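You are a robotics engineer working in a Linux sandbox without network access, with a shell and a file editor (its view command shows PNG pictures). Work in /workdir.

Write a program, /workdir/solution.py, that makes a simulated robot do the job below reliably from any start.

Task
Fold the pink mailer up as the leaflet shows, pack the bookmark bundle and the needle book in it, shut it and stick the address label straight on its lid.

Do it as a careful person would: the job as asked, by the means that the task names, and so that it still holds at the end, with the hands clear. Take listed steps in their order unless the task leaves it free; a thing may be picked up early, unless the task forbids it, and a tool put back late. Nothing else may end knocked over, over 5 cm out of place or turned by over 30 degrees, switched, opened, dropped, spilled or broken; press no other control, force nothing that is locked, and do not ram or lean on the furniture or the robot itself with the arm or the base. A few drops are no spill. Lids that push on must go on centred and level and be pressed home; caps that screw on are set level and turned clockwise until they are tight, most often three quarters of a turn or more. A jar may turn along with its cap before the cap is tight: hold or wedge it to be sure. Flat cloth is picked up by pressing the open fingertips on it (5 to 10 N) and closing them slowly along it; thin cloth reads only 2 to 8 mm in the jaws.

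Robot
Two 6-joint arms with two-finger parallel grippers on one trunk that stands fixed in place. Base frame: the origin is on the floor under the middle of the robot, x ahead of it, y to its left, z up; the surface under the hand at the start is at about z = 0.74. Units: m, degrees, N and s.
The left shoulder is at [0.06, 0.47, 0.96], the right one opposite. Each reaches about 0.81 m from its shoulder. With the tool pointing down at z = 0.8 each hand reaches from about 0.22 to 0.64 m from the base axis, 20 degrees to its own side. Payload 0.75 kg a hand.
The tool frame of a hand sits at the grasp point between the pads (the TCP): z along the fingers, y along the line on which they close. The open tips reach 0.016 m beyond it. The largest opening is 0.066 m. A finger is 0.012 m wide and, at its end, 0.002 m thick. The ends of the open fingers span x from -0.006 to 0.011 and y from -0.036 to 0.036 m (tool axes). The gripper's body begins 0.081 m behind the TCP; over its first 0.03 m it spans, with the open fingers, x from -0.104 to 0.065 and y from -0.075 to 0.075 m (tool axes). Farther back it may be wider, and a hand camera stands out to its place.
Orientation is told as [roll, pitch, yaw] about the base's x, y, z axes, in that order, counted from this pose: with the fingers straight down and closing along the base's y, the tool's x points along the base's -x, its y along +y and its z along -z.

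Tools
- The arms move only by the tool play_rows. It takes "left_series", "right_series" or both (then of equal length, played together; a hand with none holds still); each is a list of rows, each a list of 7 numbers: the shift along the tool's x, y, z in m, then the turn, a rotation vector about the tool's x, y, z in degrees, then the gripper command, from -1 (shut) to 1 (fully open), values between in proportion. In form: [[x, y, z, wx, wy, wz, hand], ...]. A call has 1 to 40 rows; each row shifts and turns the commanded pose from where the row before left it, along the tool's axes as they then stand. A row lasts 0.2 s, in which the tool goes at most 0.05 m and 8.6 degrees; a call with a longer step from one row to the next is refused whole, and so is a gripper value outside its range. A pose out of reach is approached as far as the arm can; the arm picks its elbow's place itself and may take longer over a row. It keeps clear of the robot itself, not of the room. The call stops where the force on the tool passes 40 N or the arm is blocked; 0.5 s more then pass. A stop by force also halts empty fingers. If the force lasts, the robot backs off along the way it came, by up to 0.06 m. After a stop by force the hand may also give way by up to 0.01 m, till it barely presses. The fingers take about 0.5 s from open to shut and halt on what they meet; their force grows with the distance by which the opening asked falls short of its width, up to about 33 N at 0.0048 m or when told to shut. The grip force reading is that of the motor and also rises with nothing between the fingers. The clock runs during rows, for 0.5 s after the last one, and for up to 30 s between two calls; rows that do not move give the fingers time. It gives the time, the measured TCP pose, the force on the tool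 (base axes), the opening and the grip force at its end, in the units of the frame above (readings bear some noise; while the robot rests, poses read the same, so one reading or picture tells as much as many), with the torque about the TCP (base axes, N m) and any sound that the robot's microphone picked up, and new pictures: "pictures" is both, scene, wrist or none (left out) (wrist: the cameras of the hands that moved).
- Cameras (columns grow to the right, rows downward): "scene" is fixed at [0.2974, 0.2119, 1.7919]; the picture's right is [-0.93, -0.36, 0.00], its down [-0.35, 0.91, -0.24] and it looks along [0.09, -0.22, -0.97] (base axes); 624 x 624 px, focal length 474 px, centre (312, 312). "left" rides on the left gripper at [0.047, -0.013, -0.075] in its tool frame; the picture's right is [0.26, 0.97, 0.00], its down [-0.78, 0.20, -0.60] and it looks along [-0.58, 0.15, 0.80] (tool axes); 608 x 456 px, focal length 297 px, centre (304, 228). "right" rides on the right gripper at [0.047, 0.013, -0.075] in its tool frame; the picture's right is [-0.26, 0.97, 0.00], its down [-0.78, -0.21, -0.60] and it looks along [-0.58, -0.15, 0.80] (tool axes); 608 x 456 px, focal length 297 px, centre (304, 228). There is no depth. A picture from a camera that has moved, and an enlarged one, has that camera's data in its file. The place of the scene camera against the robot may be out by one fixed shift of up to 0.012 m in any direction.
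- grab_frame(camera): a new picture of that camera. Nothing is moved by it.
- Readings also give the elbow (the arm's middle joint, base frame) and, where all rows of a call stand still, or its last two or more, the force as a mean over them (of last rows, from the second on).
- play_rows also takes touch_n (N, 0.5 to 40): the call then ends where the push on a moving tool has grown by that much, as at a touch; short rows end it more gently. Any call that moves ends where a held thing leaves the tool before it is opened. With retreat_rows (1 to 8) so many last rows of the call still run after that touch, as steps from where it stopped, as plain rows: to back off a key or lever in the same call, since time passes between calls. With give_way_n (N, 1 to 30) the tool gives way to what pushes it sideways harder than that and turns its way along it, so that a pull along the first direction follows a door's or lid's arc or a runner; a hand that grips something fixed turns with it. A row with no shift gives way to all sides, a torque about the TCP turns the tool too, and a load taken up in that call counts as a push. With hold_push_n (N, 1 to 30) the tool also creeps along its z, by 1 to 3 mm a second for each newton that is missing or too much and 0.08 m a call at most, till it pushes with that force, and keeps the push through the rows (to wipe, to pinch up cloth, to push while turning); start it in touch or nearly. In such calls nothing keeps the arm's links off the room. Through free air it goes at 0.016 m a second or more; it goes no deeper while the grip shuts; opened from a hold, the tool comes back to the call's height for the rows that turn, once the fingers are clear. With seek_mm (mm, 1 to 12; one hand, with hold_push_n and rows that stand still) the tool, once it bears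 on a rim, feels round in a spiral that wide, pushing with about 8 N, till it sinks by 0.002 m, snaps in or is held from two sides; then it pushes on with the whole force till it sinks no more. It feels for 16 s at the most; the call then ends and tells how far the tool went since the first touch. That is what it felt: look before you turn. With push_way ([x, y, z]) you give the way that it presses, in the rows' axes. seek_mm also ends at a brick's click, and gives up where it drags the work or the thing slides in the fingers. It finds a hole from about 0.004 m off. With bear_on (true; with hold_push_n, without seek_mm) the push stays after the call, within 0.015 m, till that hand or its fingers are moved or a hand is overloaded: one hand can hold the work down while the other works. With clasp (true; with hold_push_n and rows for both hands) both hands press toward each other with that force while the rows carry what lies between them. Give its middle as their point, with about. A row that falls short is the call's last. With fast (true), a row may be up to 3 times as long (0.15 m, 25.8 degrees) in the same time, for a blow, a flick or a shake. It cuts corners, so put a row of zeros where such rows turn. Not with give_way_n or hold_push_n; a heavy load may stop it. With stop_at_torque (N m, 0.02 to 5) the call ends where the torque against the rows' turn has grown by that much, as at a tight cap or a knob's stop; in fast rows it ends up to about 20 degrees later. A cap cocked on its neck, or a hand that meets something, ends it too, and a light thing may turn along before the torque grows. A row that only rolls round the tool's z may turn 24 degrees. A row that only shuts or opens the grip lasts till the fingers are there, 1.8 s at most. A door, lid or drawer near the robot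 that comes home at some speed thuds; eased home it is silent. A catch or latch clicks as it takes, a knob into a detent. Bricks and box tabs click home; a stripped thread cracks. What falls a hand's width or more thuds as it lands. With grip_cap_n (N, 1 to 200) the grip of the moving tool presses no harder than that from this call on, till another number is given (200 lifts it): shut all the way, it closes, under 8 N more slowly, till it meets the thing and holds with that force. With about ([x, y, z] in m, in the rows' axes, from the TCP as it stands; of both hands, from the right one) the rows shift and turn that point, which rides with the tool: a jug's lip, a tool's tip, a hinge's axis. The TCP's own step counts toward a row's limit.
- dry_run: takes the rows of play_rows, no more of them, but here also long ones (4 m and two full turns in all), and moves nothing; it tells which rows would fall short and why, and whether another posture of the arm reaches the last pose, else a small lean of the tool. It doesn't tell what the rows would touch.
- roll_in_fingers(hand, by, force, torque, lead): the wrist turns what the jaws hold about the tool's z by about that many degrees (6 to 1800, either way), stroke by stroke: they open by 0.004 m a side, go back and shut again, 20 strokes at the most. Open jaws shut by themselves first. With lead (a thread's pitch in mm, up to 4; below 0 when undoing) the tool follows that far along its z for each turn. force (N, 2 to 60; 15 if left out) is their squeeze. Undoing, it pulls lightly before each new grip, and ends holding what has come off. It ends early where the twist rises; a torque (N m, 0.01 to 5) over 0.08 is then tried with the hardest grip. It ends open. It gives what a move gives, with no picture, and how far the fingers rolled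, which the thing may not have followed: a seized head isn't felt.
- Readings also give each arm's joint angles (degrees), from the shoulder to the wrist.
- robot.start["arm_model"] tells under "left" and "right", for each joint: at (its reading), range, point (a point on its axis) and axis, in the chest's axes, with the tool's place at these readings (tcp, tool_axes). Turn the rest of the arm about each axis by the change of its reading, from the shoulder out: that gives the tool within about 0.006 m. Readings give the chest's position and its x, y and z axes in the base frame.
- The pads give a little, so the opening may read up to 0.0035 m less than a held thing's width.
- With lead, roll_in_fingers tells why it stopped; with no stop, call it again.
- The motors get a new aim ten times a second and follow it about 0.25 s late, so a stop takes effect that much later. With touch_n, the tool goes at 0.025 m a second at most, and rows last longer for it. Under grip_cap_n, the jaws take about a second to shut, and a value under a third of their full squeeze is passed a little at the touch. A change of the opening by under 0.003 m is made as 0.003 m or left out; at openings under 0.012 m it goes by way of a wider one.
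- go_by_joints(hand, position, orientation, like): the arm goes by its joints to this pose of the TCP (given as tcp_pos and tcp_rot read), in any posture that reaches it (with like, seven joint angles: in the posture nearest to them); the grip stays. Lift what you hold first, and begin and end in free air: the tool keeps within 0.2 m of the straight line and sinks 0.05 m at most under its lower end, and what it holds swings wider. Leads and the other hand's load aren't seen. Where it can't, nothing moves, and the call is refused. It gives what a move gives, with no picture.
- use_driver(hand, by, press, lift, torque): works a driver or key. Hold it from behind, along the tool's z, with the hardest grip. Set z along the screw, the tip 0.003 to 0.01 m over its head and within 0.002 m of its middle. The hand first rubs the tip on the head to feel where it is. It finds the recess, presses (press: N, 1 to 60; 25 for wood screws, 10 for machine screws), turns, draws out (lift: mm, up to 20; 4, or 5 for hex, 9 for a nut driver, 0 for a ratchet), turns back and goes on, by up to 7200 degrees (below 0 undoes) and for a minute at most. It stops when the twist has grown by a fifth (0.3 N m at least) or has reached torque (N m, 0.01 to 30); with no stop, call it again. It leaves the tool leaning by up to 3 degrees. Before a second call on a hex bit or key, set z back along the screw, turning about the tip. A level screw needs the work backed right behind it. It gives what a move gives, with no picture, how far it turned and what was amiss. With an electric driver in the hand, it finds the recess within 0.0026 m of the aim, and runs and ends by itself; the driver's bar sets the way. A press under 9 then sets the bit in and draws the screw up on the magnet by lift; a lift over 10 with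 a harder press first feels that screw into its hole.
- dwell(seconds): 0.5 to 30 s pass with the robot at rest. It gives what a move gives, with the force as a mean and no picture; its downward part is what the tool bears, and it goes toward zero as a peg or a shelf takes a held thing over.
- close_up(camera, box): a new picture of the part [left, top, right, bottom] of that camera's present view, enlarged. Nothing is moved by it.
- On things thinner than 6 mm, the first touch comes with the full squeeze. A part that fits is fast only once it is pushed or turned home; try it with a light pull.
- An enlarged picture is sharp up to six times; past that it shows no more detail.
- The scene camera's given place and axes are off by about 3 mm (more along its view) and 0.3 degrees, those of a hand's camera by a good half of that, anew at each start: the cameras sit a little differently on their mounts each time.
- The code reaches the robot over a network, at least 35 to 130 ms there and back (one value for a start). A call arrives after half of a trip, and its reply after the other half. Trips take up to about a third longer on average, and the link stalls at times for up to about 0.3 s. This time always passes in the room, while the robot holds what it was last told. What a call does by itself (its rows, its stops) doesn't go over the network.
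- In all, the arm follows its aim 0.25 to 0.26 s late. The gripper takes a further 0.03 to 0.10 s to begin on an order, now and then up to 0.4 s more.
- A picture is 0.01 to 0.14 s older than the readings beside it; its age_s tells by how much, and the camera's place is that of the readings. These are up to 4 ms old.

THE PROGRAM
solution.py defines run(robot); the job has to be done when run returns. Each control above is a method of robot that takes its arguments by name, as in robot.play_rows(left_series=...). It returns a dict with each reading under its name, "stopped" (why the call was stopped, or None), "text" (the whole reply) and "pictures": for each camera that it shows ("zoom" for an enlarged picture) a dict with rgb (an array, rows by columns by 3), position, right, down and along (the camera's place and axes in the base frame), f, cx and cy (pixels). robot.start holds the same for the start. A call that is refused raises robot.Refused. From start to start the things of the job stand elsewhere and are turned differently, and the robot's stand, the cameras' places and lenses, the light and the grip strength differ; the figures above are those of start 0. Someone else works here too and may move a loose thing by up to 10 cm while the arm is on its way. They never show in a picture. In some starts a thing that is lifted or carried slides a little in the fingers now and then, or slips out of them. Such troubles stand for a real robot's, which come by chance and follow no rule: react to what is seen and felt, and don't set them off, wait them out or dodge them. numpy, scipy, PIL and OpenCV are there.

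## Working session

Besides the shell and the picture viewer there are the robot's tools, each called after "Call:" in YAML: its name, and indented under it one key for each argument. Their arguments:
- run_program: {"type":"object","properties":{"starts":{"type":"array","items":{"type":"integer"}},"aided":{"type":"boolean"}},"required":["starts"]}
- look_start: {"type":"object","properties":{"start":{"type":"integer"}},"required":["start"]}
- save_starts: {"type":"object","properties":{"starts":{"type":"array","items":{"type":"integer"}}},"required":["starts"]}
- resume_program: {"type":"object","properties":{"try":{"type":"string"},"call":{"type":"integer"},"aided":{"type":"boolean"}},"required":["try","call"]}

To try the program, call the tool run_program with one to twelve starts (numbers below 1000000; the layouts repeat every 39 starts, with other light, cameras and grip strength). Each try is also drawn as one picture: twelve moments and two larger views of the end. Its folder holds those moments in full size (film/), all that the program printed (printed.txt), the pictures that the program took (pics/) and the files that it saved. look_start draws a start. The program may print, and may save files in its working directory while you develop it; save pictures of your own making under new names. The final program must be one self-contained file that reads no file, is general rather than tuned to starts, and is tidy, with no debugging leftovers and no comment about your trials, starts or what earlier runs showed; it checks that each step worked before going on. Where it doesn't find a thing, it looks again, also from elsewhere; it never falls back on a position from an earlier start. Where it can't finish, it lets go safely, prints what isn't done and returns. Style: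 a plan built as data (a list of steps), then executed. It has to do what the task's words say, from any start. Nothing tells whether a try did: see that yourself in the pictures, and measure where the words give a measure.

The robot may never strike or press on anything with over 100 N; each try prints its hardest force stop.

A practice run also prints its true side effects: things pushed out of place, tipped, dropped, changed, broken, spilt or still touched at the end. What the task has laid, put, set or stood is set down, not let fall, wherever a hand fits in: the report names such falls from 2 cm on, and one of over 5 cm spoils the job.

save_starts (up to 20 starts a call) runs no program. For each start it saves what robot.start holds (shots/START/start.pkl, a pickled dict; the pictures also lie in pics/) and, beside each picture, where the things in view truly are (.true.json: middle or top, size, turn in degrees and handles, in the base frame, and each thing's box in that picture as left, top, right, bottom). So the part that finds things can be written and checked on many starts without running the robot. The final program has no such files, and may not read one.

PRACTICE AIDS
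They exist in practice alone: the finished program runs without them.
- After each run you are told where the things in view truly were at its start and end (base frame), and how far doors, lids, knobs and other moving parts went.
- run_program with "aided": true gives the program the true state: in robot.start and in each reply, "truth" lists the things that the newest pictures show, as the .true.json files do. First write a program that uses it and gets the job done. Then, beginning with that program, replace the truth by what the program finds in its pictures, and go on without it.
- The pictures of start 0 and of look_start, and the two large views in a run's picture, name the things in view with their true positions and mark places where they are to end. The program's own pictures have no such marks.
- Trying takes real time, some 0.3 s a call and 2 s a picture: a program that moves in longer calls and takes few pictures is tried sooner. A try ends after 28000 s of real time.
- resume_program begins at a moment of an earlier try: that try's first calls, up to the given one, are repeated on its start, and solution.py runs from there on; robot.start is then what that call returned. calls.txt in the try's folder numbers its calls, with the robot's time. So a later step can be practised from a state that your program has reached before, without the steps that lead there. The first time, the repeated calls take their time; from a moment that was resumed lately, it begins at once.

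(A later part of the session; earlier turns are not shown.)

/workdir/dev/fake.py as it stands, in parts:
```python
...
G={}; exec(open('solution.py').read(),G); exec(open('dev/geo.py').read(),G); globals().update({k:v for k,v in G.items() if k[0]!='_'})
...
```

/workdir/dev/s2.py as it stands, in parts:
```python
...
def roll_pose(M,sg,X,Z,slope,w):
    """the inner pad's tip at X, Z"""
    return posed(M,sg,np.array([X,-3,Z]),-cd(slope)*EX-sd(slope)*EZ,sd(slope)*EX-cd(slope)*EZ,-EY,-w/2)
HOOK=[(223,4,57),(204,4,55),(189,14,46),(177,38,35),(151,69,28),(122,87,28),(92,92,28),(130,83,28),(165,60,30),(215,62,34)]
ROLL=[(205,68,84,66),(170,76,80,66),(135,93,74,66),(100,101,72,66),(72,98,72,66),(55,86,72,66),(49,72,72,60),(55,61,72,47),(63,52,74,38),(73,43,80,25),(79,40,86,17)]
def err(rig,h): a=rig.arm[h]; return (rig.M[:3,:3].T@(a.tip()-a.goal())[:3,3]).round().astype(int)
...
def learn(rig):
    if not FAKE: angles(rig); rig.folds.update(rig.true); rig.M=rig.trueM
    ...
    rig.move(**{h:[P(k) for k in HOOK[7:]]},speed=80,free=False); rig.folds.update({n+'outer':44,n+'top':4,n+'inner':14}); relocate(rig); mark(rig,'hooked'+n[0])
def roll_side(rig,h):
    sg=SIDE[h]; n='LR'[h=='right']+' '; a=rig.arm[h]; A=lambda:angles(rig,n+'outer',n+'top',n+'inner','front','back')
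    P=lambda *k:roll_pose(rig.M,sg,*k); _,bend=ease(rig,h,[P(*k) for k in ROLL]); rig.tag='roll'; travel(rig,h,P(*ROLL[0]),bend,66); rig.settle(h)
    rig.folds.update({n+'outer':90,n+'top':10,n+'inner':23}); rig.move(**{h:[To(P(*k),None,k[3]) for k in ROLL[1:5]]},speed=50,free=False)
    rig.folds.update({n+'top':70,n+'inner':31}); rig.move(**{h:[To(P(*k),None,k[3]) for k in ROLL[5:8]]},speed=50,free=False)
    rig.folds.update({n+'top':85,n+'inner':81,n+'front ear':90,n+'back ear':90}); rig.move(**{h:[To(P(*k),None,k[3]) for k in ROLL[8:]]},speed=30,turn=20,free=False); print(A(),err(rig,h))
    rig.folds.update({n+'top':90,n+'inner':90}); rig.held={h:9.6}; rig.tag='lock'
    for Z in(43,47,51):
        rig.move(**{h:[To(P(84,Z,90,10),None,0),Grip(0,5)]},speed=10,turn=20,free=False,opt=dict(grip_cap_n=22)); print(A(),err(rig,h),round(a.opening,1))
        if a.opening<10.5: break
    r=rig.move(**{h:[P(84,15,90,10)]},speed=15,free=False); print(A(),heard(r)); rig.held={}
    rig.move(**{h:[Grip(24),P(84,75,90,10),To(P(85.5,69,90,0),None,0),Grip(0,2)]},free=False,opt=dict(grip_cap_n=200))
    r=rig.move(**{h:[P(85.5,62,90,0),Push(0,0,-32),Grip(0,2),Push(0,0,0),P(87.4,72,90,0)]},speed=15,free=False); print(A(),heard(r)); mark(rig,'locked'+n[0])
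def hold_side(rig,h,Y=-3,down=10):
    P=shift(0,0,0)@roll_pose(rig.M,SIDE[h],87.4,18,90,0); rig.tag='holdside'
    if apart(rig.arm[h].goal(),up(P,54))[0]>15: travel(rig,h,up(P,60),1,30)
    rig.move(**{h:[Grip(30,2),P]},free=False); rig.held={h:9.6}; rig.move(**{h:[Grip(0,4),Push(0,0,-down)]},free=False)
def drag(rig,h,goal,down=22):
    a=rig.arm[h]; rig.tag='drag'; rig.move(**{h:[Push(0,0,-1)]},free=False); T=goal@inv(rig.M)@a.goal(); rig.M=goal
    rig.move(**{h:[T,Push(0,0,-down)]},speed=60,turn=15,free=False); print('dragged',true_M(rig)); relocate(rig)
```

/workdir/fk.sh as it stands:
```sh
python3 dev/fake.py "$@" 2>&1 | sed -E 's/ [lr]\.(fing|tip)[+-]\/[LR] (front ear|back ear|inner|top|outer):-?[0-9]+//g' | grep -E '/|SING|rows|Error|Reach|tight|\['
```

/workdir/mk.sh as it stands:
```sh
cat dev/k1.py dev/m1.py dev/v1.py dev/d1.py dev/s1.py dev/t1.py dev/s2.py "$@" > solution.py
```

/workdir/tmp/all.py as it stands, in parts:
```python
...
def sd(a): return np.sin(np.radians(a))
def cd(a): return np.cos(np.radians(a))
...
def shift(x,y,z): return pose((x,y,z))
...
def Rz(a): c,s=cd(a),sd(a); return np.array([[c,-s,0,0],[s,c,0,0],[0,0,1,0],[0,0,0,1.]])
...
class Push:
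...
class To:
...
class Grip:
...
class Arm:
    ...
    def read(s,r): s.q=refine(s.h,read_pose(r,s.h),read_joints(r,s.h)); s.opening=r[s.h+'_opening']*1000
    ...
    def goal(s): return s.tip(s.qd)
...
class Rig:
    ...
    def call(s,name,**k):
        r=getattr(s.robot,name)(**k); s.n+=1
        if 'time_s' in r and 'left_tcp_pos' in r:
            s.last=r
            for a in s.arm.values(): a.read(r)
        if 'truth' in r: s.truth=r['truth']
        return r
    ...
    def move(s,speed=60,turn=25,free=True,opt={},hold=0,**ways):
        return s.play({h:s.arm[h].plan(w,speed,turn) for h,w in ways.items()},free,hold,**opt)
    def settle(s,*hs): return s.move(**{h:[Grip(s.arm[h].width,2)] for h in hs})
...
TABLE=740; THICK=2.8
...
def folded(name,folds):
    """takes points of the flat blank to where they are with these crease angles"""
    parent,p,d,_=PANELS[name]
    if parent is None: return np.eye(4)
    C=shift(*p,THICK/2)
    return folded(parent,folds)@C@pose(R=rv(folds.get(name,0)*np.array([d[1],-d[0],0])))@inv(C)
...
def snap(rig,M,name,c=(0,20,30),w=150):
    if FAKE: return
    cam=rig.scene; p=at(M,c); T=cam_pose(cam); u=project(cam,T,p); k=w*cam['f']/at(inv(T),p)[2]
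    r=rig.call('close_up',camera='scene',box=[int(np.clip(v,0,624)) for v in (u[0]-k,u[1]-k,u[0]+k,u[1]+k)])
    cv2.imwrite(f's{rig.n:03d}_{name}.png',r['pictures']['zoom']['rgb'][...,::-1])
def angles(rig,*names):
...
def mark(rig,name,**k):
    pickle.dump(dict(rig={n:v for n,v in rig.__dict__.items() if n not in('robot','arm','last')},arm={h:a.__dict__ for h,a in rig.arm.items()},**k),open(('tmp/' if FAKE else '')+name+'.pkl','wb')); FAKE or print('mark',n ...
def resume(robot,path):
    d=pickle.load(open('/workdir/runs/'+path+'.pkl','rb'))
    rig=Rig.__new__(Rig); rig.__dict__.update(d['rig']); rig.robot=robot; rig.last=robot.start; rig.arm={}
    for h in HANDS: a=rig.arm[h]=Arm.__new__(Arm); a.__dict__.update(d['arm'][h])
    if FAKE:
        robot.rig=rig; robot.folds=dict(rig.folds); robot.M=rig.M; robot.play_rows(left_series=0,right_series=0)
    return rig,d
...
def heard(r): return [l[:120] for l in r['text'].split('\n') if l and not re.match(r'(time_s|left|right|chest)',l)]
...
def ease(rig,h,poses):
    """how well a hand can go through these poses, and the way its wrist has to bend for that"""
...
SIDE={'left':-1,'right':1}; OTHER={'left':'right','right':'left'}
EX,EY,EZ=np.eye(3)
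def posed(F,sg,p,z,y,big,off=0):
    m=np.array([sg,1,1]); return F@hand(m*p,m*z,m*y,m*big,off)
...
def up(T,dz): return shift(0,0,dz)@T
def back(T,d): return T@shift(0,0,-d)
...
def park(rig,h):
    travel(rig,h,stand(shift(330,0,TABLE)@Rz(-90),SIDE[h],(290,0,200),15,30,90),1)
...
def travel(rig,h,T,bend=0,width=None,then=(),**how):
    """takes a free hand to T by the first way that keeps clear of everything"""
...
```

Call:
resume_program:
  try: "054_start24"
  call: 280
  aided: true

```text
start 24: the program ran to its end; ended at 543 s after 39 calls; force stops 0; side effects: order box left side is still touched; order box left inner is still touched; picture: runs/055_start24/film.png
truly, at the start (base frame, m): pink mailer middle [0.38, 0.101, 0.741], turned -79.0 degrees; bookmark bundle middle [0.538, 0.422, 0.753], turned -84.0 degrees; pink mailer inside top [0.384, 0.102, 0.743], turned -79.0 degrees; needle book middle [0.433, 0.414, 0.753], turned -90.0 degrees; address label middle [0.429, -0.276, 0.815], turned -107.0 degrees; pink mailer right front ear middle [0.322, -0.022, 0.741], turned to -0.0 degrees (shut 90.0, open 0.0); pink mailer right outer wall middle [0.402, -0.017, 0.741], turned to -0.0 degrees (shut 90.0, open 0.0); pink mailer front wall middle [0.301, 0.086, 0.741], turned to 0.0 degrees (shut 90.0, open 0.0); pink mailer right wall top middle [0.409, -0.05, 0.741], turned to -0.0 degrees (shut 90.0, open 0.0); pink mailer right inner wall middle [0.414, -0.081, 0.741], turned to -0.0 degrees (shut 90.0, open 0.0); white order tray middle [0.483, 0.418, 0.746], turned -86.0 degrees; pink mailer left lid wing middle [0.519, 0.23, 0.741], turned to 0.0 degrees (shut 90.0, open 0.0); pink mailer left back ear middle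 [0.437, 0.224, 0.741], turned to 0.0 degrees (shut 90.0, open 0.0); pink mailer left inner wall middle [0.345, 0.283, 0.741], turned to -0.0 degrees (shut 90.0, open 0.0); pink mailer right back ear middle [0.479, 0.008, 0.741], turned to 0.0 degrees (shut 90.0, open 0.0); pink mailer left wall top middle [0.351, 0.252, 0.741], turned to -0.0 degrees (shut 90.0, open 0.0)
truly, at the end (base frame, m): pink mailer middle [0.367, 0.016, 0.741], turned -90.0 degrees; bookmark bundle middle [0.538, 0.422, 0.753], turned -84.0 degrees; pink mailer inside top [0.371, 0.015, 0.743], turned -90.0 degrees; needle book middle [0.433, 0.414, 0.753], turned -90.0 degrees; address label middle [0.429, -0.276, 0.815], turned -107.0 degrees; pink mailer left inner wall middle [0.368, 0.1, 0.771], turned to 86.4 degrees (shut 90.0, open 0.0); pink mailer left outer wall middle [0.368, 0.106, 0.771], turned to 90.2 degrees (shut 90.0, open 0.0); pink mailer left wall top middle [0.368, 0.103, 0.8], turned to 94.1 degrees (shut 90.0, open 0.0); pink mailer left back ear middle [0.397, 0.103, 0.77], turned to 89.7 degrees (shut 90.0, open 0.0); pink mailer front wall middle [0.316, 0.016, 0.771], turned to 89.8 degrees (shut 90.0, open 0.0); pink mailer back wall middle [0.419, 0.015, 0.771], turned to 89.1 degrees (shut 90.0, open 0.0); pink mailer left lid wing middle [0.442, 0.115, 0.846], turned to 11.3 degrees (shut 90.0, open 0.0); pink mailer lid middle [0.445, 0.015, 0.844], turned to -28.9 degrees (shut 90.0, open 0.0); pink mailer right front ear middle [0.338, -0.072, 0.77], turned to 89.0 degrees (shut 90.0, open 0.0); pink mailer right back ear middle [0.396, -0.073, 0.77], turned to 88.3 degrees (shut 90.0, open 0.0); pink mailer right inner wall middle [0.367, -0.087,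 0.81], turned to 39.5 degrees (shut 90.0, open 0.0)
truly, parts that move: pink mailer right front ear turns from 90 (shut) to 0 (open) degrees: -0 at the start, -26 to 161.7 on the way, 89 at the end; pink mailer right outer wall turns from 90 (shut) to 0 (open) degrees: -0 at the start, -0.7 to 90.5 on the way, 50.8 at the end; pink mailer front wall turns from 90 (shut) to 0 (open) degrees: 0 at the start, 0 to 89.8 on the way, 89.8 at the end; pink mailer right wall top turns from 90 (shut) to 0 (open) degrees: -0 at the start, -0.2 to 97 on the way, 55.4 at the end; pink mailer right inner wall turns from 90 (shut) to 0 (open) degrees: -0 at the start, -0 to 71.8 on the way, 39.5 at the end; pink mailer left lid wing turns from 90 (shut) to 0 (open) degrees: 0 at the start, 0 to 11.6 on the way, 11.3 at the end; pink mailer left back ear turns from 90 (shut) to 0 (open) degrees: 0 at the start, 0 to 97.5 on the way, 89.7 at the end; pink mailer left inner wall turns from 90 (shut) to 0 (open) degrees: -0 at the start, -0 to 100.8 on the way, 86.4 at the end
dragged (array([-4.,  3.]), 0)
STOP 291 stopped in row 6 (right hand): the held thing left the tool; the commanded pose 
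front=90 back=89 RO=89 RT=97 RI=60 @[373  64 741]-90 [-3  2  3]
front=90 back=89 RO=89 RT=96 RI=65 @[371  63 742]-91 [-4 -1  2] 14.3
front=90 back=89 RO=89 RT=96 RI=66 @[371  62 743]-91 [-4 -2 -1] 14.3
front=90 back=89 RO=89 RT=95 RI=66 @[371  62 743]-91 [-3 -3 -4] 14.0
front=90 back=89 RO=90 RT=90 RI=72 @[371  62 741]-90 []
front=90 back=89 RO=57 RT=65 RI=45 @[370  61 741]-90 []
mark lockedR 307
front=90 back=89 RBE=88 RO=57 RT=65 RI=44 LFE=90 LO=90 LT=94 LI=86 @[370  61 741]-90
dragged (array([ 4., -3.]), 0)
mark tray 318
```

```bash
cd /workdir; python3 - <<'E'
s=open('dev/s2.py').read()
s=s.replace("(55,61,72,47),(63,52,74,38),(73,43,80,25),(79,40,86,17)]","(55,59,72,49),(63,46,78,40),(70,37,92,32),(74,34,102,28)]")
s=s.replace("""    for Z in(43,47,51):
        rig.move(**{h:[To(P(84,Z,90,10),None,0),Grip(0,5)]},speed=10,turn=20,free=False,opt=dict(grip_cap_n=22)); print(A(),err(rig,h),round(a.opening,1))
        if a.opening<10.5: break
    r=rig.move(**{h:[P(84,15,90,10)]}""","""    r=rig.move(**{h:[Grip(0,3)]},free=False,opt=dict(grip_cap_n=200)); print(A(),err(rig,h),round(a.opening,1),heard(r))
    for k in((79,36,96,18),(83,37,89,10)):
        r=rig.move(**{h:[P(*k),Grip(0,2)]},speed=10,turn=10,free=False); print(A(),err(rig,h),round(a.opening,1),heard(r))
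    r=rig.move(**{h:[P(83,24,90,10)]}""")
i=s.index('def hold_side'); j=s.index('def drag')
s=s[:i]+'''def side_grip(M,sg,tip=25,Y=-8):
    return posed(M,sg,np.array([87.4,Y,20]),sd(tip)*EY-cd(tip)*EZ,EX,-EY)
def hold_side(rig,h,down=10):
    P=side_grip(rig.M,SIDE[h]); rig.tag='holdside'
    rig.move(**{h:[Grip(30,2),back(P,62),P]},free=False); rig.held={h:9.6}; rig.move(**{h:[Grip(0,4),Push(0,0,-down)]},free=False)
'''+s[j:]
open('dev/s2.py','w').write(s)
E
cat > dev/e26.py <<'E'
def run(robot):
    rig,_=resume(robot,'054_start24/hookedR'); G=lambda y:shift(370,y,TABLE)@Rz(-90)
    drag(rig,'left',G(55),1); rig.held={}; rig.move(left=[Grip(30),up(rig.arm['left'].goal(),55)],free=False); hold_side(rig,'left',22); learn(rig); mark(rig,'rollR')
    roll_side(rig,'right'); print(angles(rig)); park(rig,'right'); drag(rig,'left',G(20)); learn(rig); mark(rig,'tray'); snap(rig,rig.M,'box')
E
sh mk.sh dev/e26.py; sh fk.sh 24 | tail -12
```

```text
   drag 3 l l.cam/L wing:-0
   drag 11 l l.cam/L wing:-2
   drag 8 l l.cam/L wing:-2
tight way right roll -1
   roll 9 r l.rail/r.rail:6
   lock 3 r l.rail/r.rail:6
   lock 5 r l.rail/r.rail:10
rows 190
```

```bash
cd /workdir; sed -i 's/def side_grip(M,sg,tip=25,Y=-8)/def side_grip(M,sg,tip=29,Y=-10)/' dev/s2.py; sh mk.sh dev/e26.py; sh fk.sh 24 | tail -12
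```

```text
   roll 7 r l.fing+/front:-6
   roll 9 r l.fing+/front:-6 l.rail/r.rail:7
   lock 3 r l.fing+/front:-6 l.rail/r.rail:7
   lock 5 r l.fing+/front:-6 l.rail/r.rail:11
   lock 6 r l.fing+/front:-6
   lock 5 r l.fing+/front:-6
   lock 11 r l.fing+/front:-6
   lock 15 r l.fing+/front:-6
   lock 25 r l.fing+/front:-6
   drag 3 l l.fing+/front:-6
   drag 6 l l.fing-/front:-5 l.fing+/front:-6
rows 192
```

Call:
resume_program:
  try: "054_start24"
  call: 280
  aided: true

```text
start 24: the program ran to its end; ended at 547 s after 43 calls; force stops 0; side effects: order box left side is still touched; order box left inner is still touched; picture: runs/056_start24/film.png
truly, at the start (base frame, m): pink mailer middle [0.38, 0.101, 0.741], turned -79.0 degrees; bookmark bundle middle [0.538, 0.422, 0.753], turned -84.0 degrees; pink mailer inside top [0.384, 0.102, 0.743], turned -79.0 degrees; needle book middle [0.433, 0.414, 0.753], turned -90.0 degrees; address label middle [0.429, -0.276, 0.815], turned -107.0 degrees; pink mailer right front ear middle [0.322, -0.022, 0.741], turned to -0.0 degrees (shut 90.0, open 0.0); pink mailer right outer wall middle [0.402, -0.017, 0.741], turned to -0.0 degrees (shut 90.0, open 0.0); pink mailer front wall middle [0.301, 0.086, 0.741], turned to 0.0 degrees (shut 90.0, open 0.0); pink mailer right wall top middle [0.409, -0.05, 0.741], turned to -0.0 degrees (shut 90.0, open 0.0); pink mailer right inner wall middle [0.414, -0.081, 0.741], turned to -0.0 degrees (shut 90.0, open 0.0); white order tray middle [0.483, 0.418, 0.746], turned -86.0 degrees; pink mailer left lid wing middle [0.519, 0.23, 0.741], turned to 0.0 degrees (shut 90.0, open 0.0); pink mailer left back ear middle [0.437, 0.224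, 0.741], turned to 0.0 degrees (shut 90.0, open 0.0); pink mailer left inner wall middle [0.345, 0.283, 0.741], turned to -0.0 degrees (shut 90.0, open 0.0); pink mailer right back ear middle [0.479, 0.008, 0.741], turned to 0.0 degrees (shut 90.0, open 0.0); pink mailer left wall top middle [0.351, 0.252, 0.741], turned to -0.0 degrees (shut 90.0, open 0.0)
truly, at the end (base frame, m): pink mailer middle [0.367, 0.025, 0.741], turned -92.0 degrees; bookmark bundle middle [0.538, 0.422, 0.753], turned -84.0 degrees; pink mailer inside top [0.371, 0.025, 0.743], turned -92.0 degrees; needle book middle [0.433, 0.414, 0.753], turned -90.0 degrees; address label middle [0.429, -0.276, 0.815], turned -107.0 degrees; pink mailer left inner wall middle [0.37, 0.109, 0.771], turned to 86.1 degrees (shut 90.0, open 0.0); pink mailer left outer wall middle [0.37, 0.116, 0.771], turned to 90.3 degrees (shut 90.0, open 0.0); pink mailer left front ear middle [0.341, 0.113, 0.77], turned to 89.8 degrees (shut 90.0, open 0.0); pink mailer left wall top middle [0.37, 0.112, 0.8], turned to 94.4 degrees (shut 90.0, open 0.0); pink mailer left back ear middle [0.399, 0.111, 0.77], turned to 89.8 degrees (shut 90.0, open 0.0); pink mailer front wall middle [0.315, 0.027, 0.771], turned to 89.7 degrees (shut 90.0, open 0.0); pink mailer back wall middle [0.419, 0.023, 0.771], turned to 89.2 degrees (shut 90.0, open 0.0); pink mailer left lid wing middle [0.444, 0.123, 0.846], turned to 11.3 degrees (shut 90.0, open 0.0); pink mailer lid middle [0.444, 0.022, 0.844], turned to -29.1 degrees (shut 90.0, open 0.0); pink mailer right front ear middle [0.335, -0.062, 0.77], turned to 88.6 degrees (shut 90.0, open 0.0); pink mailer right back ear middle [0.393, -0.064, 0.77], turned to 87.3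 degrees (shut 90.0, open 0.0)
truly, parts that move: pink mailer right front ear turns from 90 (shut) to 0 (open) degrees: -0 at the start, -0 to 95 on the way, 88.6 at the end; pink mailer right outer wall turns from 90 (shut) to 0 (open) degrees: -0 at the start, -0 to 90.5 on the way, 48.5 at the end; pink mailer front wall turns from 90 (shut) to 0 (open) degrees: 0 at the start, 0 to 89.8 on the way, 89.7 at the end; pink mailer right wall top turns from 90 (shut) to 0 (open) degrees: -0 at the start, -0 to 67.8 on the way, 41.6 at the end; pink mailer right inner wall turns from 90 (shut) to 0 (open) degrees: -0 at the start, -0 to 119.5 on the way, 68.9 at the end; pink mailer left lid wing turns from 90 (shut) to 0 (open) degrees: 0 at the start, 0 to 11.3 on the way, 11.3 at the end; pink mailer left back ear turns from 90 (shut) to 0 (open) degrees: 0 at the start, 0 to 89.8 on the way, 89.8 at the end; pink mailer left inner wall turns from 90 (shut) to 0 (open) degrees: -0 at the start, -0 to 87.2 on the way, 86.1 at the end
dragged (array([-4.,  3.]), 0)
mark rollR 290
front=90 back=89 RO=88 RT=66 RI=92 @[366  59 741]-88 [-4  0  0]
front=90 back=89 RO=90 RT=68 RI=112 @[366  60 742]-87 [-1  1  1] 10.9 []
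front=90 back=89 RO=90 RT=60 RI=119 @[366  60 741]-87 [-2  1  0] 8.8 []
front=90 back=89 RO=90 RT=60 RI=120 @[366  60 741]-87 [-2  0  0] 8.0 []
front=90 back=89 RO=90 RT=61 RI=119 @[366  60 741]-87 []
front=90 RO=48 RT=42 RI=72 @[365  60 741]-88 []
mark lockedR 311
front=90 RFE=89 RO=48 RT=42 RI=72 LFE=90 LBE=90 LO=90 LT=95 LI=86 @[365  60 741]-88
dragged (array([-5., -3.]), -2)
mark tray 322
```

```bash
cd /workdir; python3 - <<'E'
import re
s=open('dev/s2.py').read()
i=s.index('ROLL=['); j=s.index('\n',i)
s=s[:i]+"ROLL=[(205,68,84,66),(170,76,80,66),(135,90,74,66),(100,88,72,66),(80,84,72,66),(67,72,72,62),(61,56,72,52),(53,44,76,54),(62,39,84,42),(70,36,94,33),(73,34,101,29)]"+s[j:]
i=s.index('def roll_side'); j=s.index('def side_grip')
s=s[:i]+'''def roll_side(rig,h):
    sg=SIDE[h]; n='LR'[h=='right']+' '; a=rig.arm[h]; A=lambda:angles(rig,n+'outer',n+'top',n+'inner')
    P=lambda *k:roll_pose(rig.M,sg,*k); _,bend=ease(rig,h,[P(*k) for k in ROLL]); rig.tag='roll'; travel(rig,h,P(*ROLL[0]),bend,66); rig.settle(h)
    rig.folds.update({n+'outer':90,n+'top':10,n+'inner':23}); rig.move(**{h:[To(P(*k),None,k[3]) for k in ROLL[1:5]]},speed=50,free=False); print(A(),err(rig,h))
    rig.folds.update({n+'top':90,n+'inner':31,n+'front ear':90,n+'back ear':90})
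    for k in ROLL[5:]: rig.move(**{h:[To(P(*k),None,k[3])]},speed=30,turn=20,free=False); print(k,A(),err(rig,h))
    rig.folds.update({n+'top':90,n+'inner':90}); rig.held={h:9.6}; rig.tag='lock'; mark(rig,'landed'+n[0])
    for k in((76,35,100,24),(80,36,94,16),(83,36,89,10),(83,39,86,10)):
        r=rig.move(**{h:[To(P(*k),None,0),Grip(0,3)]},speed=10,turn=10,free=False,opt=dict(grip_cap_n=24)); print(A(),err(rig,h),round(a.opening,1),heard(r))
        if a.opening<10.5: break
    for k in((83,28,91,10),(83,20,92,10),(83,13,92,10)):
        r=rig.move(**{h:[P(*k)]},speed=15,free=False); print(A(),err(rig,h),round(a.opening,1),heard(r))
    rig.held={}
    rig.move(**{h:[Grip(24),P(84,75,90,10),To(P(85.5,69,90,0),None,0),Grip(0,2)]},free=False,opt=dict(grip_cap_n=200))
    r=rig.move(**{h:[P(85.5,62,90,0),Push(0,0,-32),Grip(0,2),Push(0,0,0),P(87.4,72,90,0)]},speed=15,free=False); print(A(),heard(r)); mark(rig,'locked'+n[0])
'''+s[j:]
s=s.replace("def side_grip(M,sg,tip=29,Y=-10)","def side_grip(M,sg,tip=25,Y=-6)")
open('dev/s2.py','w').write(s)
E
cat > dev/e26.py <<'E'
def run(robot):
    rig,_=resume(robot,'056_start24/rollR'); G=lambda y:shift(370,y,TABLE)@Rz(-90)
    roll_side(rig,'right'); park(rig,'right'); drag(rig,'left',G(20)); learn(rig); mark(rig,'tray'); snap(rig,rig.M,'box')
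E
sh mk.sh dev/e26.py; sh fk.sh 24 | grep -v 'l l.fing' | tail -22
```

```text
   roll 2 r l.rail/r.rail:11
   lock 4 r l.rail/r.rail:13
rows 143
```

Call:
resume_program:
  try: "056_start24"
  call: 290
  aided: true

```text
start 24: the program ran to its end; ended at 551 s after 38 calls; force stops 0; side effects: order box left side is still touched; order box left inner is still touched; picture: runs/057_start24/film.png
truly, at the start (base frame, m): pink mailer middle [0.38, 0.101, 0.741], turned -79.0 degrees; bookmark bundle middle [0.538, 0.422, 0.753], turned -84.0 degrees; pink mailer inside top [0.384, 0.102, 0.743], turned -79.0 degrees; needle book middle [0.433, 0.414, 0.753], turned -90.0 degrees; address label middle [0.429, -0.276, 0.815], turned -107.0 degrees; pink mailer right front ear middle [0.322, -0.022, 0.741], turned to -0.0 degrees (shut 90.0, open 0.0); pink mailer right outer wall middle [0.402, -0.017, 0.741], turned to -0.0 degrees (shut 90.0, open 0.0); pink mailer front wall middle [0.301, 0.086, 0.741], turned to 0.0 degrees (shut 90.0, open 0.0); pink mailer right wall top middle [0.409, -0.05, 0.741], turned to -0.0 degrees (shut 90.0, open 0.0); pink mailer right inner wall middle [0.414, -0.081, 0.741], turned to -0.0 degrees (shut 90.0, open 0.0); white order tray middle [0.483, 0.418, 0.746], turned -86.0 degrees; pink mailer left lid wing middle [0.519, 0.23, 0.741], turned to 0.0 degrees (shut 90.0, open 0.0); pink mailer left back ear middle [0.437, 0.224, 0.741], turned to 0.0 degrees (shut 90.0, open 0.0); pink mailer left inner wall middle [0.345, 0.283, 0.741], turned to -0.0 degrees (shut 90.0, open 0.0); pink mailer right back ear middle [0.479, 0.008, 0.741], turned to 0.0 degrees (shut 90.0, open 0.0);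 pink mailer left wall top middle [0.351, 0.252, 0.741], turned to -0.0 degrees (shut 90.0, open 0.0)
truly, at the end (base frame, m): pink mailer middle [0.365, 0.025, 0.741], turned -92.0 degrees; bookmark bundle middle [0.538, 0.422, 0.753], turned -84.0 degrees; pink mailer inside top [0.369, 0.025, 0.743], turned -92.0 degrees; needle book middle [0.433, 0.414, 0.753], turned -90.0 degrees; address label middle [0.429, -0.276, 0.815], turned -107.0 degrees; pink mailer left inner wall middle [0.368, 0.109, 0.771], turned to 86.0 degrees (shut 90.0, open 0.0); pink mailer left outer wall middle [0.368, 0.115, 0.771], turned to 90.3 degrees (shut 90.0, open 0.0); pink mailer left front ear middle [0.339, 0.113, 0.77], turned to 89.8 degrees (shut 90.0, open 0.0); pink mailer left wall top middle [0.368, 0.112, 0.8], turned to 94.5 degrees (shut 90.0, open 0.0); pink mailer left back ear middle [0.397, 0.111, 0.77], turned to 89.8 degrees (shut 90.0, open 0.0); pink mailer front wall middle [0.313, 0.026, 0.771], turned to 89.5 degrees (shut 90.0, open 0.0); pink mailer back wall middle [0.417, 0.023, 0.771], turned to 89.3 degrees (shut 90.0, open 0.0); pink mailer left lid wing middle [0.442, 0.123, 0.846], turned to 11.3 degrees (shut 90.0, open 0.0); pink mailer lid middle [0.442, 0.022, 0.844], turned to -29.1 degrees (shut 90.0, open 0.0); pink mailer right wall top middle [0.362, -0.063, 0.8], turned to 92.3 degrees (shut 90.0, open 0.0); pink mailer right outer wall middle [0.362, -0.066, 0.771], turned to 89.5 degrees (shut 90.0, open 0.0)
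truly, parts that move: pink mailer right front ear turns from 90 (shut) to 0 (open) degrees: -0 at the start, -0 to 95 on the way, 89.4 at the end; pink mailer right outer wall turns from 90 (shut) to 0 (open) degrees: -0 at the start, -0 to 90.5 on the way, 89.5 at the end; pink mailer front wall turns from 90 (shut) to 0 (open) degrees: 0 at the start, 0 to 89.8 on the way, 89.5 at the end; pink mailer right wall top turns from 90 (shut) to 0 (open) degrees: -0 at the start, -0 to 98.4 on the way, 92.3 at the end; pink mailer right inner wall turns from 90 (shut) to 0 (open) degrees: -0 at the start, -0 to 113.2 on the way, 87 at the end; pink mailer left lid wing turns from 90 (shut) to 0 (open) degrees: 0 at the start, 0 to 11.3 on the way, 11.3 at the end; pink mailer left back ear turns from 90 (shut) to 0 (open) degrees: 0 at the start, 0 to 89.8 on the way, 89.8 at the end; pink mailer left inner wall turns from 90 (shut) to 0 (open) degrees: -0 at the start, -0 to 87.2 on the way, 86 at the end
RO=90 RT=8 RI=20 @[366  59 741]-88 [2 2 0]
(67, 72, 72, 62) RO=90 RT=38 RI=29 @[366  59 741]-88 [3 3 1]
(61, 56, 72, 52) RO=90 RT=76 RI=25 @[366  59 741]-88 [1 3 2]
(53, 44, 76, 54) RO=90 RT=94 RI=23 @[366  59 741]-88 [0 3 1]
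(62, 39, 84, 42) RO=88 RT=98 RI=29 @[366  59 741]-88 [-3  2  3]
(70, 36, 94, 33) RO=89 RT=98 RI=43 @[366  59 741]-88 [-4  0  2]
(73, 34, 101, 29) RO=89 RT=98 RI=52 @[365  59 741]-88 [-4  0  2]
mark landedR 306
RO=90 RT=86 RI=77 @[365  59 741]-88 [-5 -1  2] 17.1 []
RO=90 RT=68 RI=112 @[365  59 741]-88 [-1 -1  3] 8.8 []
RO=90 RT=67 RI=113 @[365  59 741]-88 [-2 -1 11] 8.4 []
RO=90 RT=80 RI=101 @[366  60 741]-88 [-2  1 17] 8.8 ['heard: click']
RO=90 RT=80 RI=100 @[366  60 741]-88 [-2  3 18] 8.8 []
RO=90 RT=92 RI=87 @[365  60 741]-88 []
mark lockedR 319
dragged (array([-5., -5.]), -2)
mark tray 327
```

```bash
cd /workdir
ls runs/057_start24/*.png
```

```text
runs/057_start24/film.png
runs/057_start24/s328_box.png
```

View /workdir/runs/057_start24/s328_box.png

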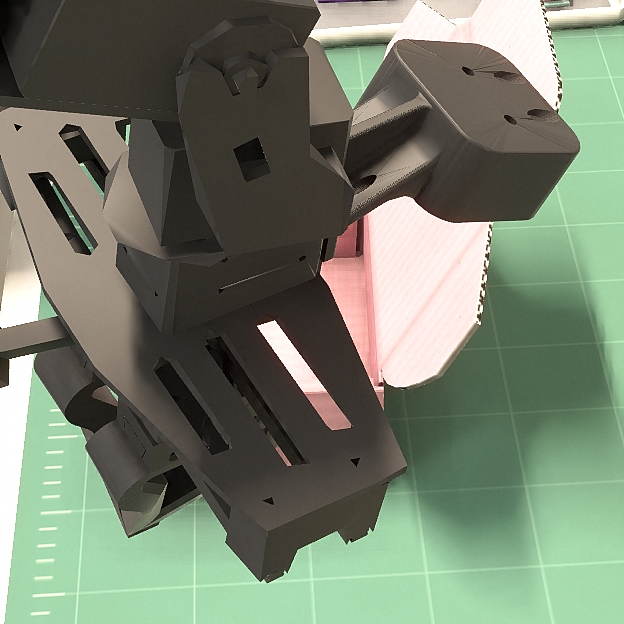

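```bash
cd /workdir; cat > dev/s3.py <<'E'
def lid_pose(M,sg,folds,X,Z,w,s=60,phi=28):
    """both pads lie along the lid, the front one's tip at X, s from the hinge and Z before the card"""
    return posed(M@folded('lid',folds),sg,np.array([X,110.5+s,Z-w]),-cd(phi)*EX-sd(phi)*EY,EZ,EY-.3*EX,-w/2)
WING=[(150,-22,14),(114,-22,14),(113,6,26),(103,28,38),(85,35,44),(68,33,42),(64,35,32),(57,28,24),(53,17,13)]
def fold_wing(rig,h):
    sg=SIDE[h]; n='LR'[h=='right']+' wing'; a=rig.arm[h]; f=dict(rig.folds); P=lambda k:lid_pose(rig.M,sg,f,*k); rig.tag=n
    _,bend=ease(rig,h,[P(k) for k in WING]); travel(rig,h,P(WING[0]),bend,14); rig.settle(h)
    for k,t in zip(WING[1:],(0,10,50,80,110,120,140,160)):
        rig.folds[n]=t; rig.move(**{h:[To(P(k),None,k[2])]},speed=40,free=False); t>40 and print(k,angles(rig,n,'lid'),err(rig,h))
    rig.call('dwell',seconds=4)
    rig.folds[n]=88; rig.move(**{h:[To(P((64,40,40)),None,40),To(P((72,48,50)),None,50),To(P((84,54,60)),None,60),P((102,52,60)),P((140,46,60))]},speed=40,free=False); print(angles(rig,n,'lid'))
def tuck_pose(M,sg,folds,angle,X=40,r=16):
    return posed(M@folded('tuck',dict(folds,tuck=angle)),sg,np.array([X,209.9+r,THICK/2]),-EY,EZ,EX)
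def fold_tuck(rig,h):
    sg=SIDE[h]; a=rig.arm[h]; f=dict(rig.folds); P=lambda t,l=f['lid']:tuck_pose(rig.M,sg,dict(f,lid=l),t); rig.tag='tuck'
    T=P(38); _,bend=ease(rig,h,[back(T,55),T,P(75),P(115)]); travel(rig,h,back(T,55),bend,66,[T]); rig.held={h:2.8}; rig.folds['tuck']=38
    rig.move(**{h:[Grip(0,5)]},free=False); print(angles(rig,'tuck','lid'),err(rig,h),a.opening)
    for t in(65,90,105,118):
        rig.folds['tuck']=t; rig.move(**{h:[P(t)]},turn=20,free=False); print(t,angles(rig,'tuck','lid'),err(rig,h),round(a.opening,1))
    rig.call('dwell',seconds=10); rig.folds['tuck']=65; rig.move(**{h:[P(68)]},free=False); rig.held={}
    rig.move(**{h:[Grip(40),back(P(68),60)]},free=False); print(angles(rig,'tuck','lid'))
def let_go(rig,h):
    a=rig.arm[h]; rig.move(**{h:[Push(0,0,0),Grip(28)]},free=False); rig.held={}; rig.move(**{h:[back(a.goal(),62)]},free=False)
def take_side(rig,h,down=22):
    travel(rig,h,back(side_grip(rig.M,SIDE[h]),62),1,30); hold_side(rig,h,down)
E
sed -i 's#dev/s2.py#dev/s2.py dev/s3.py#' mk.sh tmp/lib.py
cat > dev/e27.py <<'E'
def run(robot):
    rig,_=resume(robot,'057_start24/tray'); G=lambda x,y:shift(x,y,TABLE)@Rz(-90); rig.held={'left':9.6}
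    rig.folds.update({'R outer':90,'R top':90,'R inner':90})
    drag(rig,'left',G(335,10)); learn(rig); fold_wing(rig,'right'); learn(rig); mark(rig,'wingR'); fold_tuck(rig,'right'); learn(rig); mark(rig,'tuck')
    let_go(rig,'left'); park(rig,'left'); take_side(rig,'right'); learn(rig); fold_wing(rig,'left'); let_go(rig,'right'); park(rig,'right'); park(rig,'left'); learn(rig); print(angles(rig)); mark(rig,'creased'); snap(rig,rig.M,'box',(0,30,70))
E
sh mk.sh dev/e27.py; sh fk.sh 24 | sed 's/ l.fing.\/front:-.//g' | awk 'NF>3'
```

```text
   drag 7 l l.D405/robot:3
   R wing 13 r l.D405/robot:3 r.cam/feeder:-7
   R wing 2 r l.D405/robot:3 r.cam/feeder:-7
   R wing 5 r l.D405/robot:3 r.cam/feeder:-8
   R wing 3 r l.D405/robot:3 r.fing+/R wing:-2 r.cam/feeder:3
   R wing 3 r l.D405/robot:3 r.fing+/R wing:-2
   R wing 3 r l.D405/robot:3 r.tip+/R wing:-7
   R wing 3 r l.D405/robot:3
   R wing 2 r l.D405/robot:3 r.fing-/lid:-5 r.fing-/R wing:-9
   R wing 1 r l.D405/robot:3 r.fing-/lid:-9 r.fing-/R wing:-9
   R wing 1 r l.D405/robot:3 r.tip-/R wing:-5 r.fing-/lid:-11 r.fing-/R wing:-10
   R wing 14 r l.D405/robot:3 r.tip-/R wing:-6 r.fing-/lid:-9 r.fing-/R wing:-8
   tuck 37 r SING2 l.D405/robot:3
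   tuck 5 r l.D405/robot:3 r.tip-/tuck:-5 r.fing-/tuck:-10 r.fing+/tuck:-4
   tuck 7 r l.D405/robot:3 r.fing-/tuck:-10
   tuck 7 r l.D405/robot:3 r.fing-/tuck:-6
   tuck 4 r l.D405/robot:3 l.rail/r.cam:13
   tuck 4 r l.D405/robot:3 r.fing+/tuck:-3 l.rail/r.cam:-3
   tuck 11 r l.D405/robot:3 r.fing-/tuck:-5 r.fing+/tuck:-3 l.rail/r.cam:-1
   tuck 9 r l.D405/robot:3
   tuck 6 l l.D405/robot:3
   tuck 6 l l.D405/robot:-7
   tuck 26 l l.D405/robot:-6
   tuck 47 r SING0 r.D405/robot:1
   holdside 9 r r.D405/robot:-6
   holdside 7 r r.D405/robot:-5
   L wing 15 l r.D405/robot:-5
   L wing 2 l r.D405/robot:-5
   L wing 5 l r.D405/robot:-5
   L wing 3 l r.D405/robot:-5
   L wing 3 l r.D405/robot:-5
   L wing 3 l r.D405/robot:-5
   L wing 3 l r.D405/robot:-5
   L wing 2 l r.D405/robot:-5
   L wing 1 l r.D405/robot:-5
   L wing 1 l r.D405/robot:-5
   L wing 14 l r.D405/robot:-5
   L wing 6 r r.D405/robot:-5
   L wing 6 r r.D405/robot:-6
   L wing 25 r r.D405/robot:1
```

```bash
cd /workdir; ls; wc -l dev/*.py; cat mk.sh; cat fk.sh
```

```text
dev
fk.sh
last.sh
mk.sh
pics
runs
shots
solution.py
start0
tmp
   67 dev/d1.py
   39 dev/e1.py
   23 dev/e10.py
   18 dev/e11.py
   15 dev/e12.py
   27 dev/e13.py
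    3 dev/e14.py
   13 dev/e15.py
   27 dev/e16.py
    3 dev/e17.py
    5 dev/e18.py
    7 dev/e19.py
   22 dev/e2.py
    9 dev/e20.py
    6 dev/e21.py
    9 dev/e22.py
    9 dev/e23.py
    4 dev/e24.py
   11 dev/e25.py
    3 dev/e26.py
    5 dev/e27.py
   12 dev/e3.py
   30 dev/e4.py
   12 dev/e5.py
   23 dev/e6.py
   22 dev/e7.py
   33 dev/e8.py
   23 dev/e9.py
   38 dev/fake.py
   56 dev/geo.py
   45 dev/k0.py
   71 dev/k1.py
  125 dev/m0.py
  121 dev/m1.py
   11 dev/mont.py
  113 dev/s1.py
   76 dev/s2.py
   25 dev/s3.py
   54 dev/t1.py
   40 dev/v0.py
   57 dev/v1.py
 1312 total
cat dev/k1.py dev/m1.py dev/v1.py dev/d1.py dev/s1.py dev/t1.py dev/s2.py dev/s3.py "$@" > solution.py
python3 dev/fake.py "$@" 2>&1 | sed -E 's/ [lr]\.(fing|tip)[+-]\/[LR] (front ear|back ear|inner|top|outer):-?[0-9]+//g' | grep -E '/|SING|rows|Error|Reach|tight|\['
```

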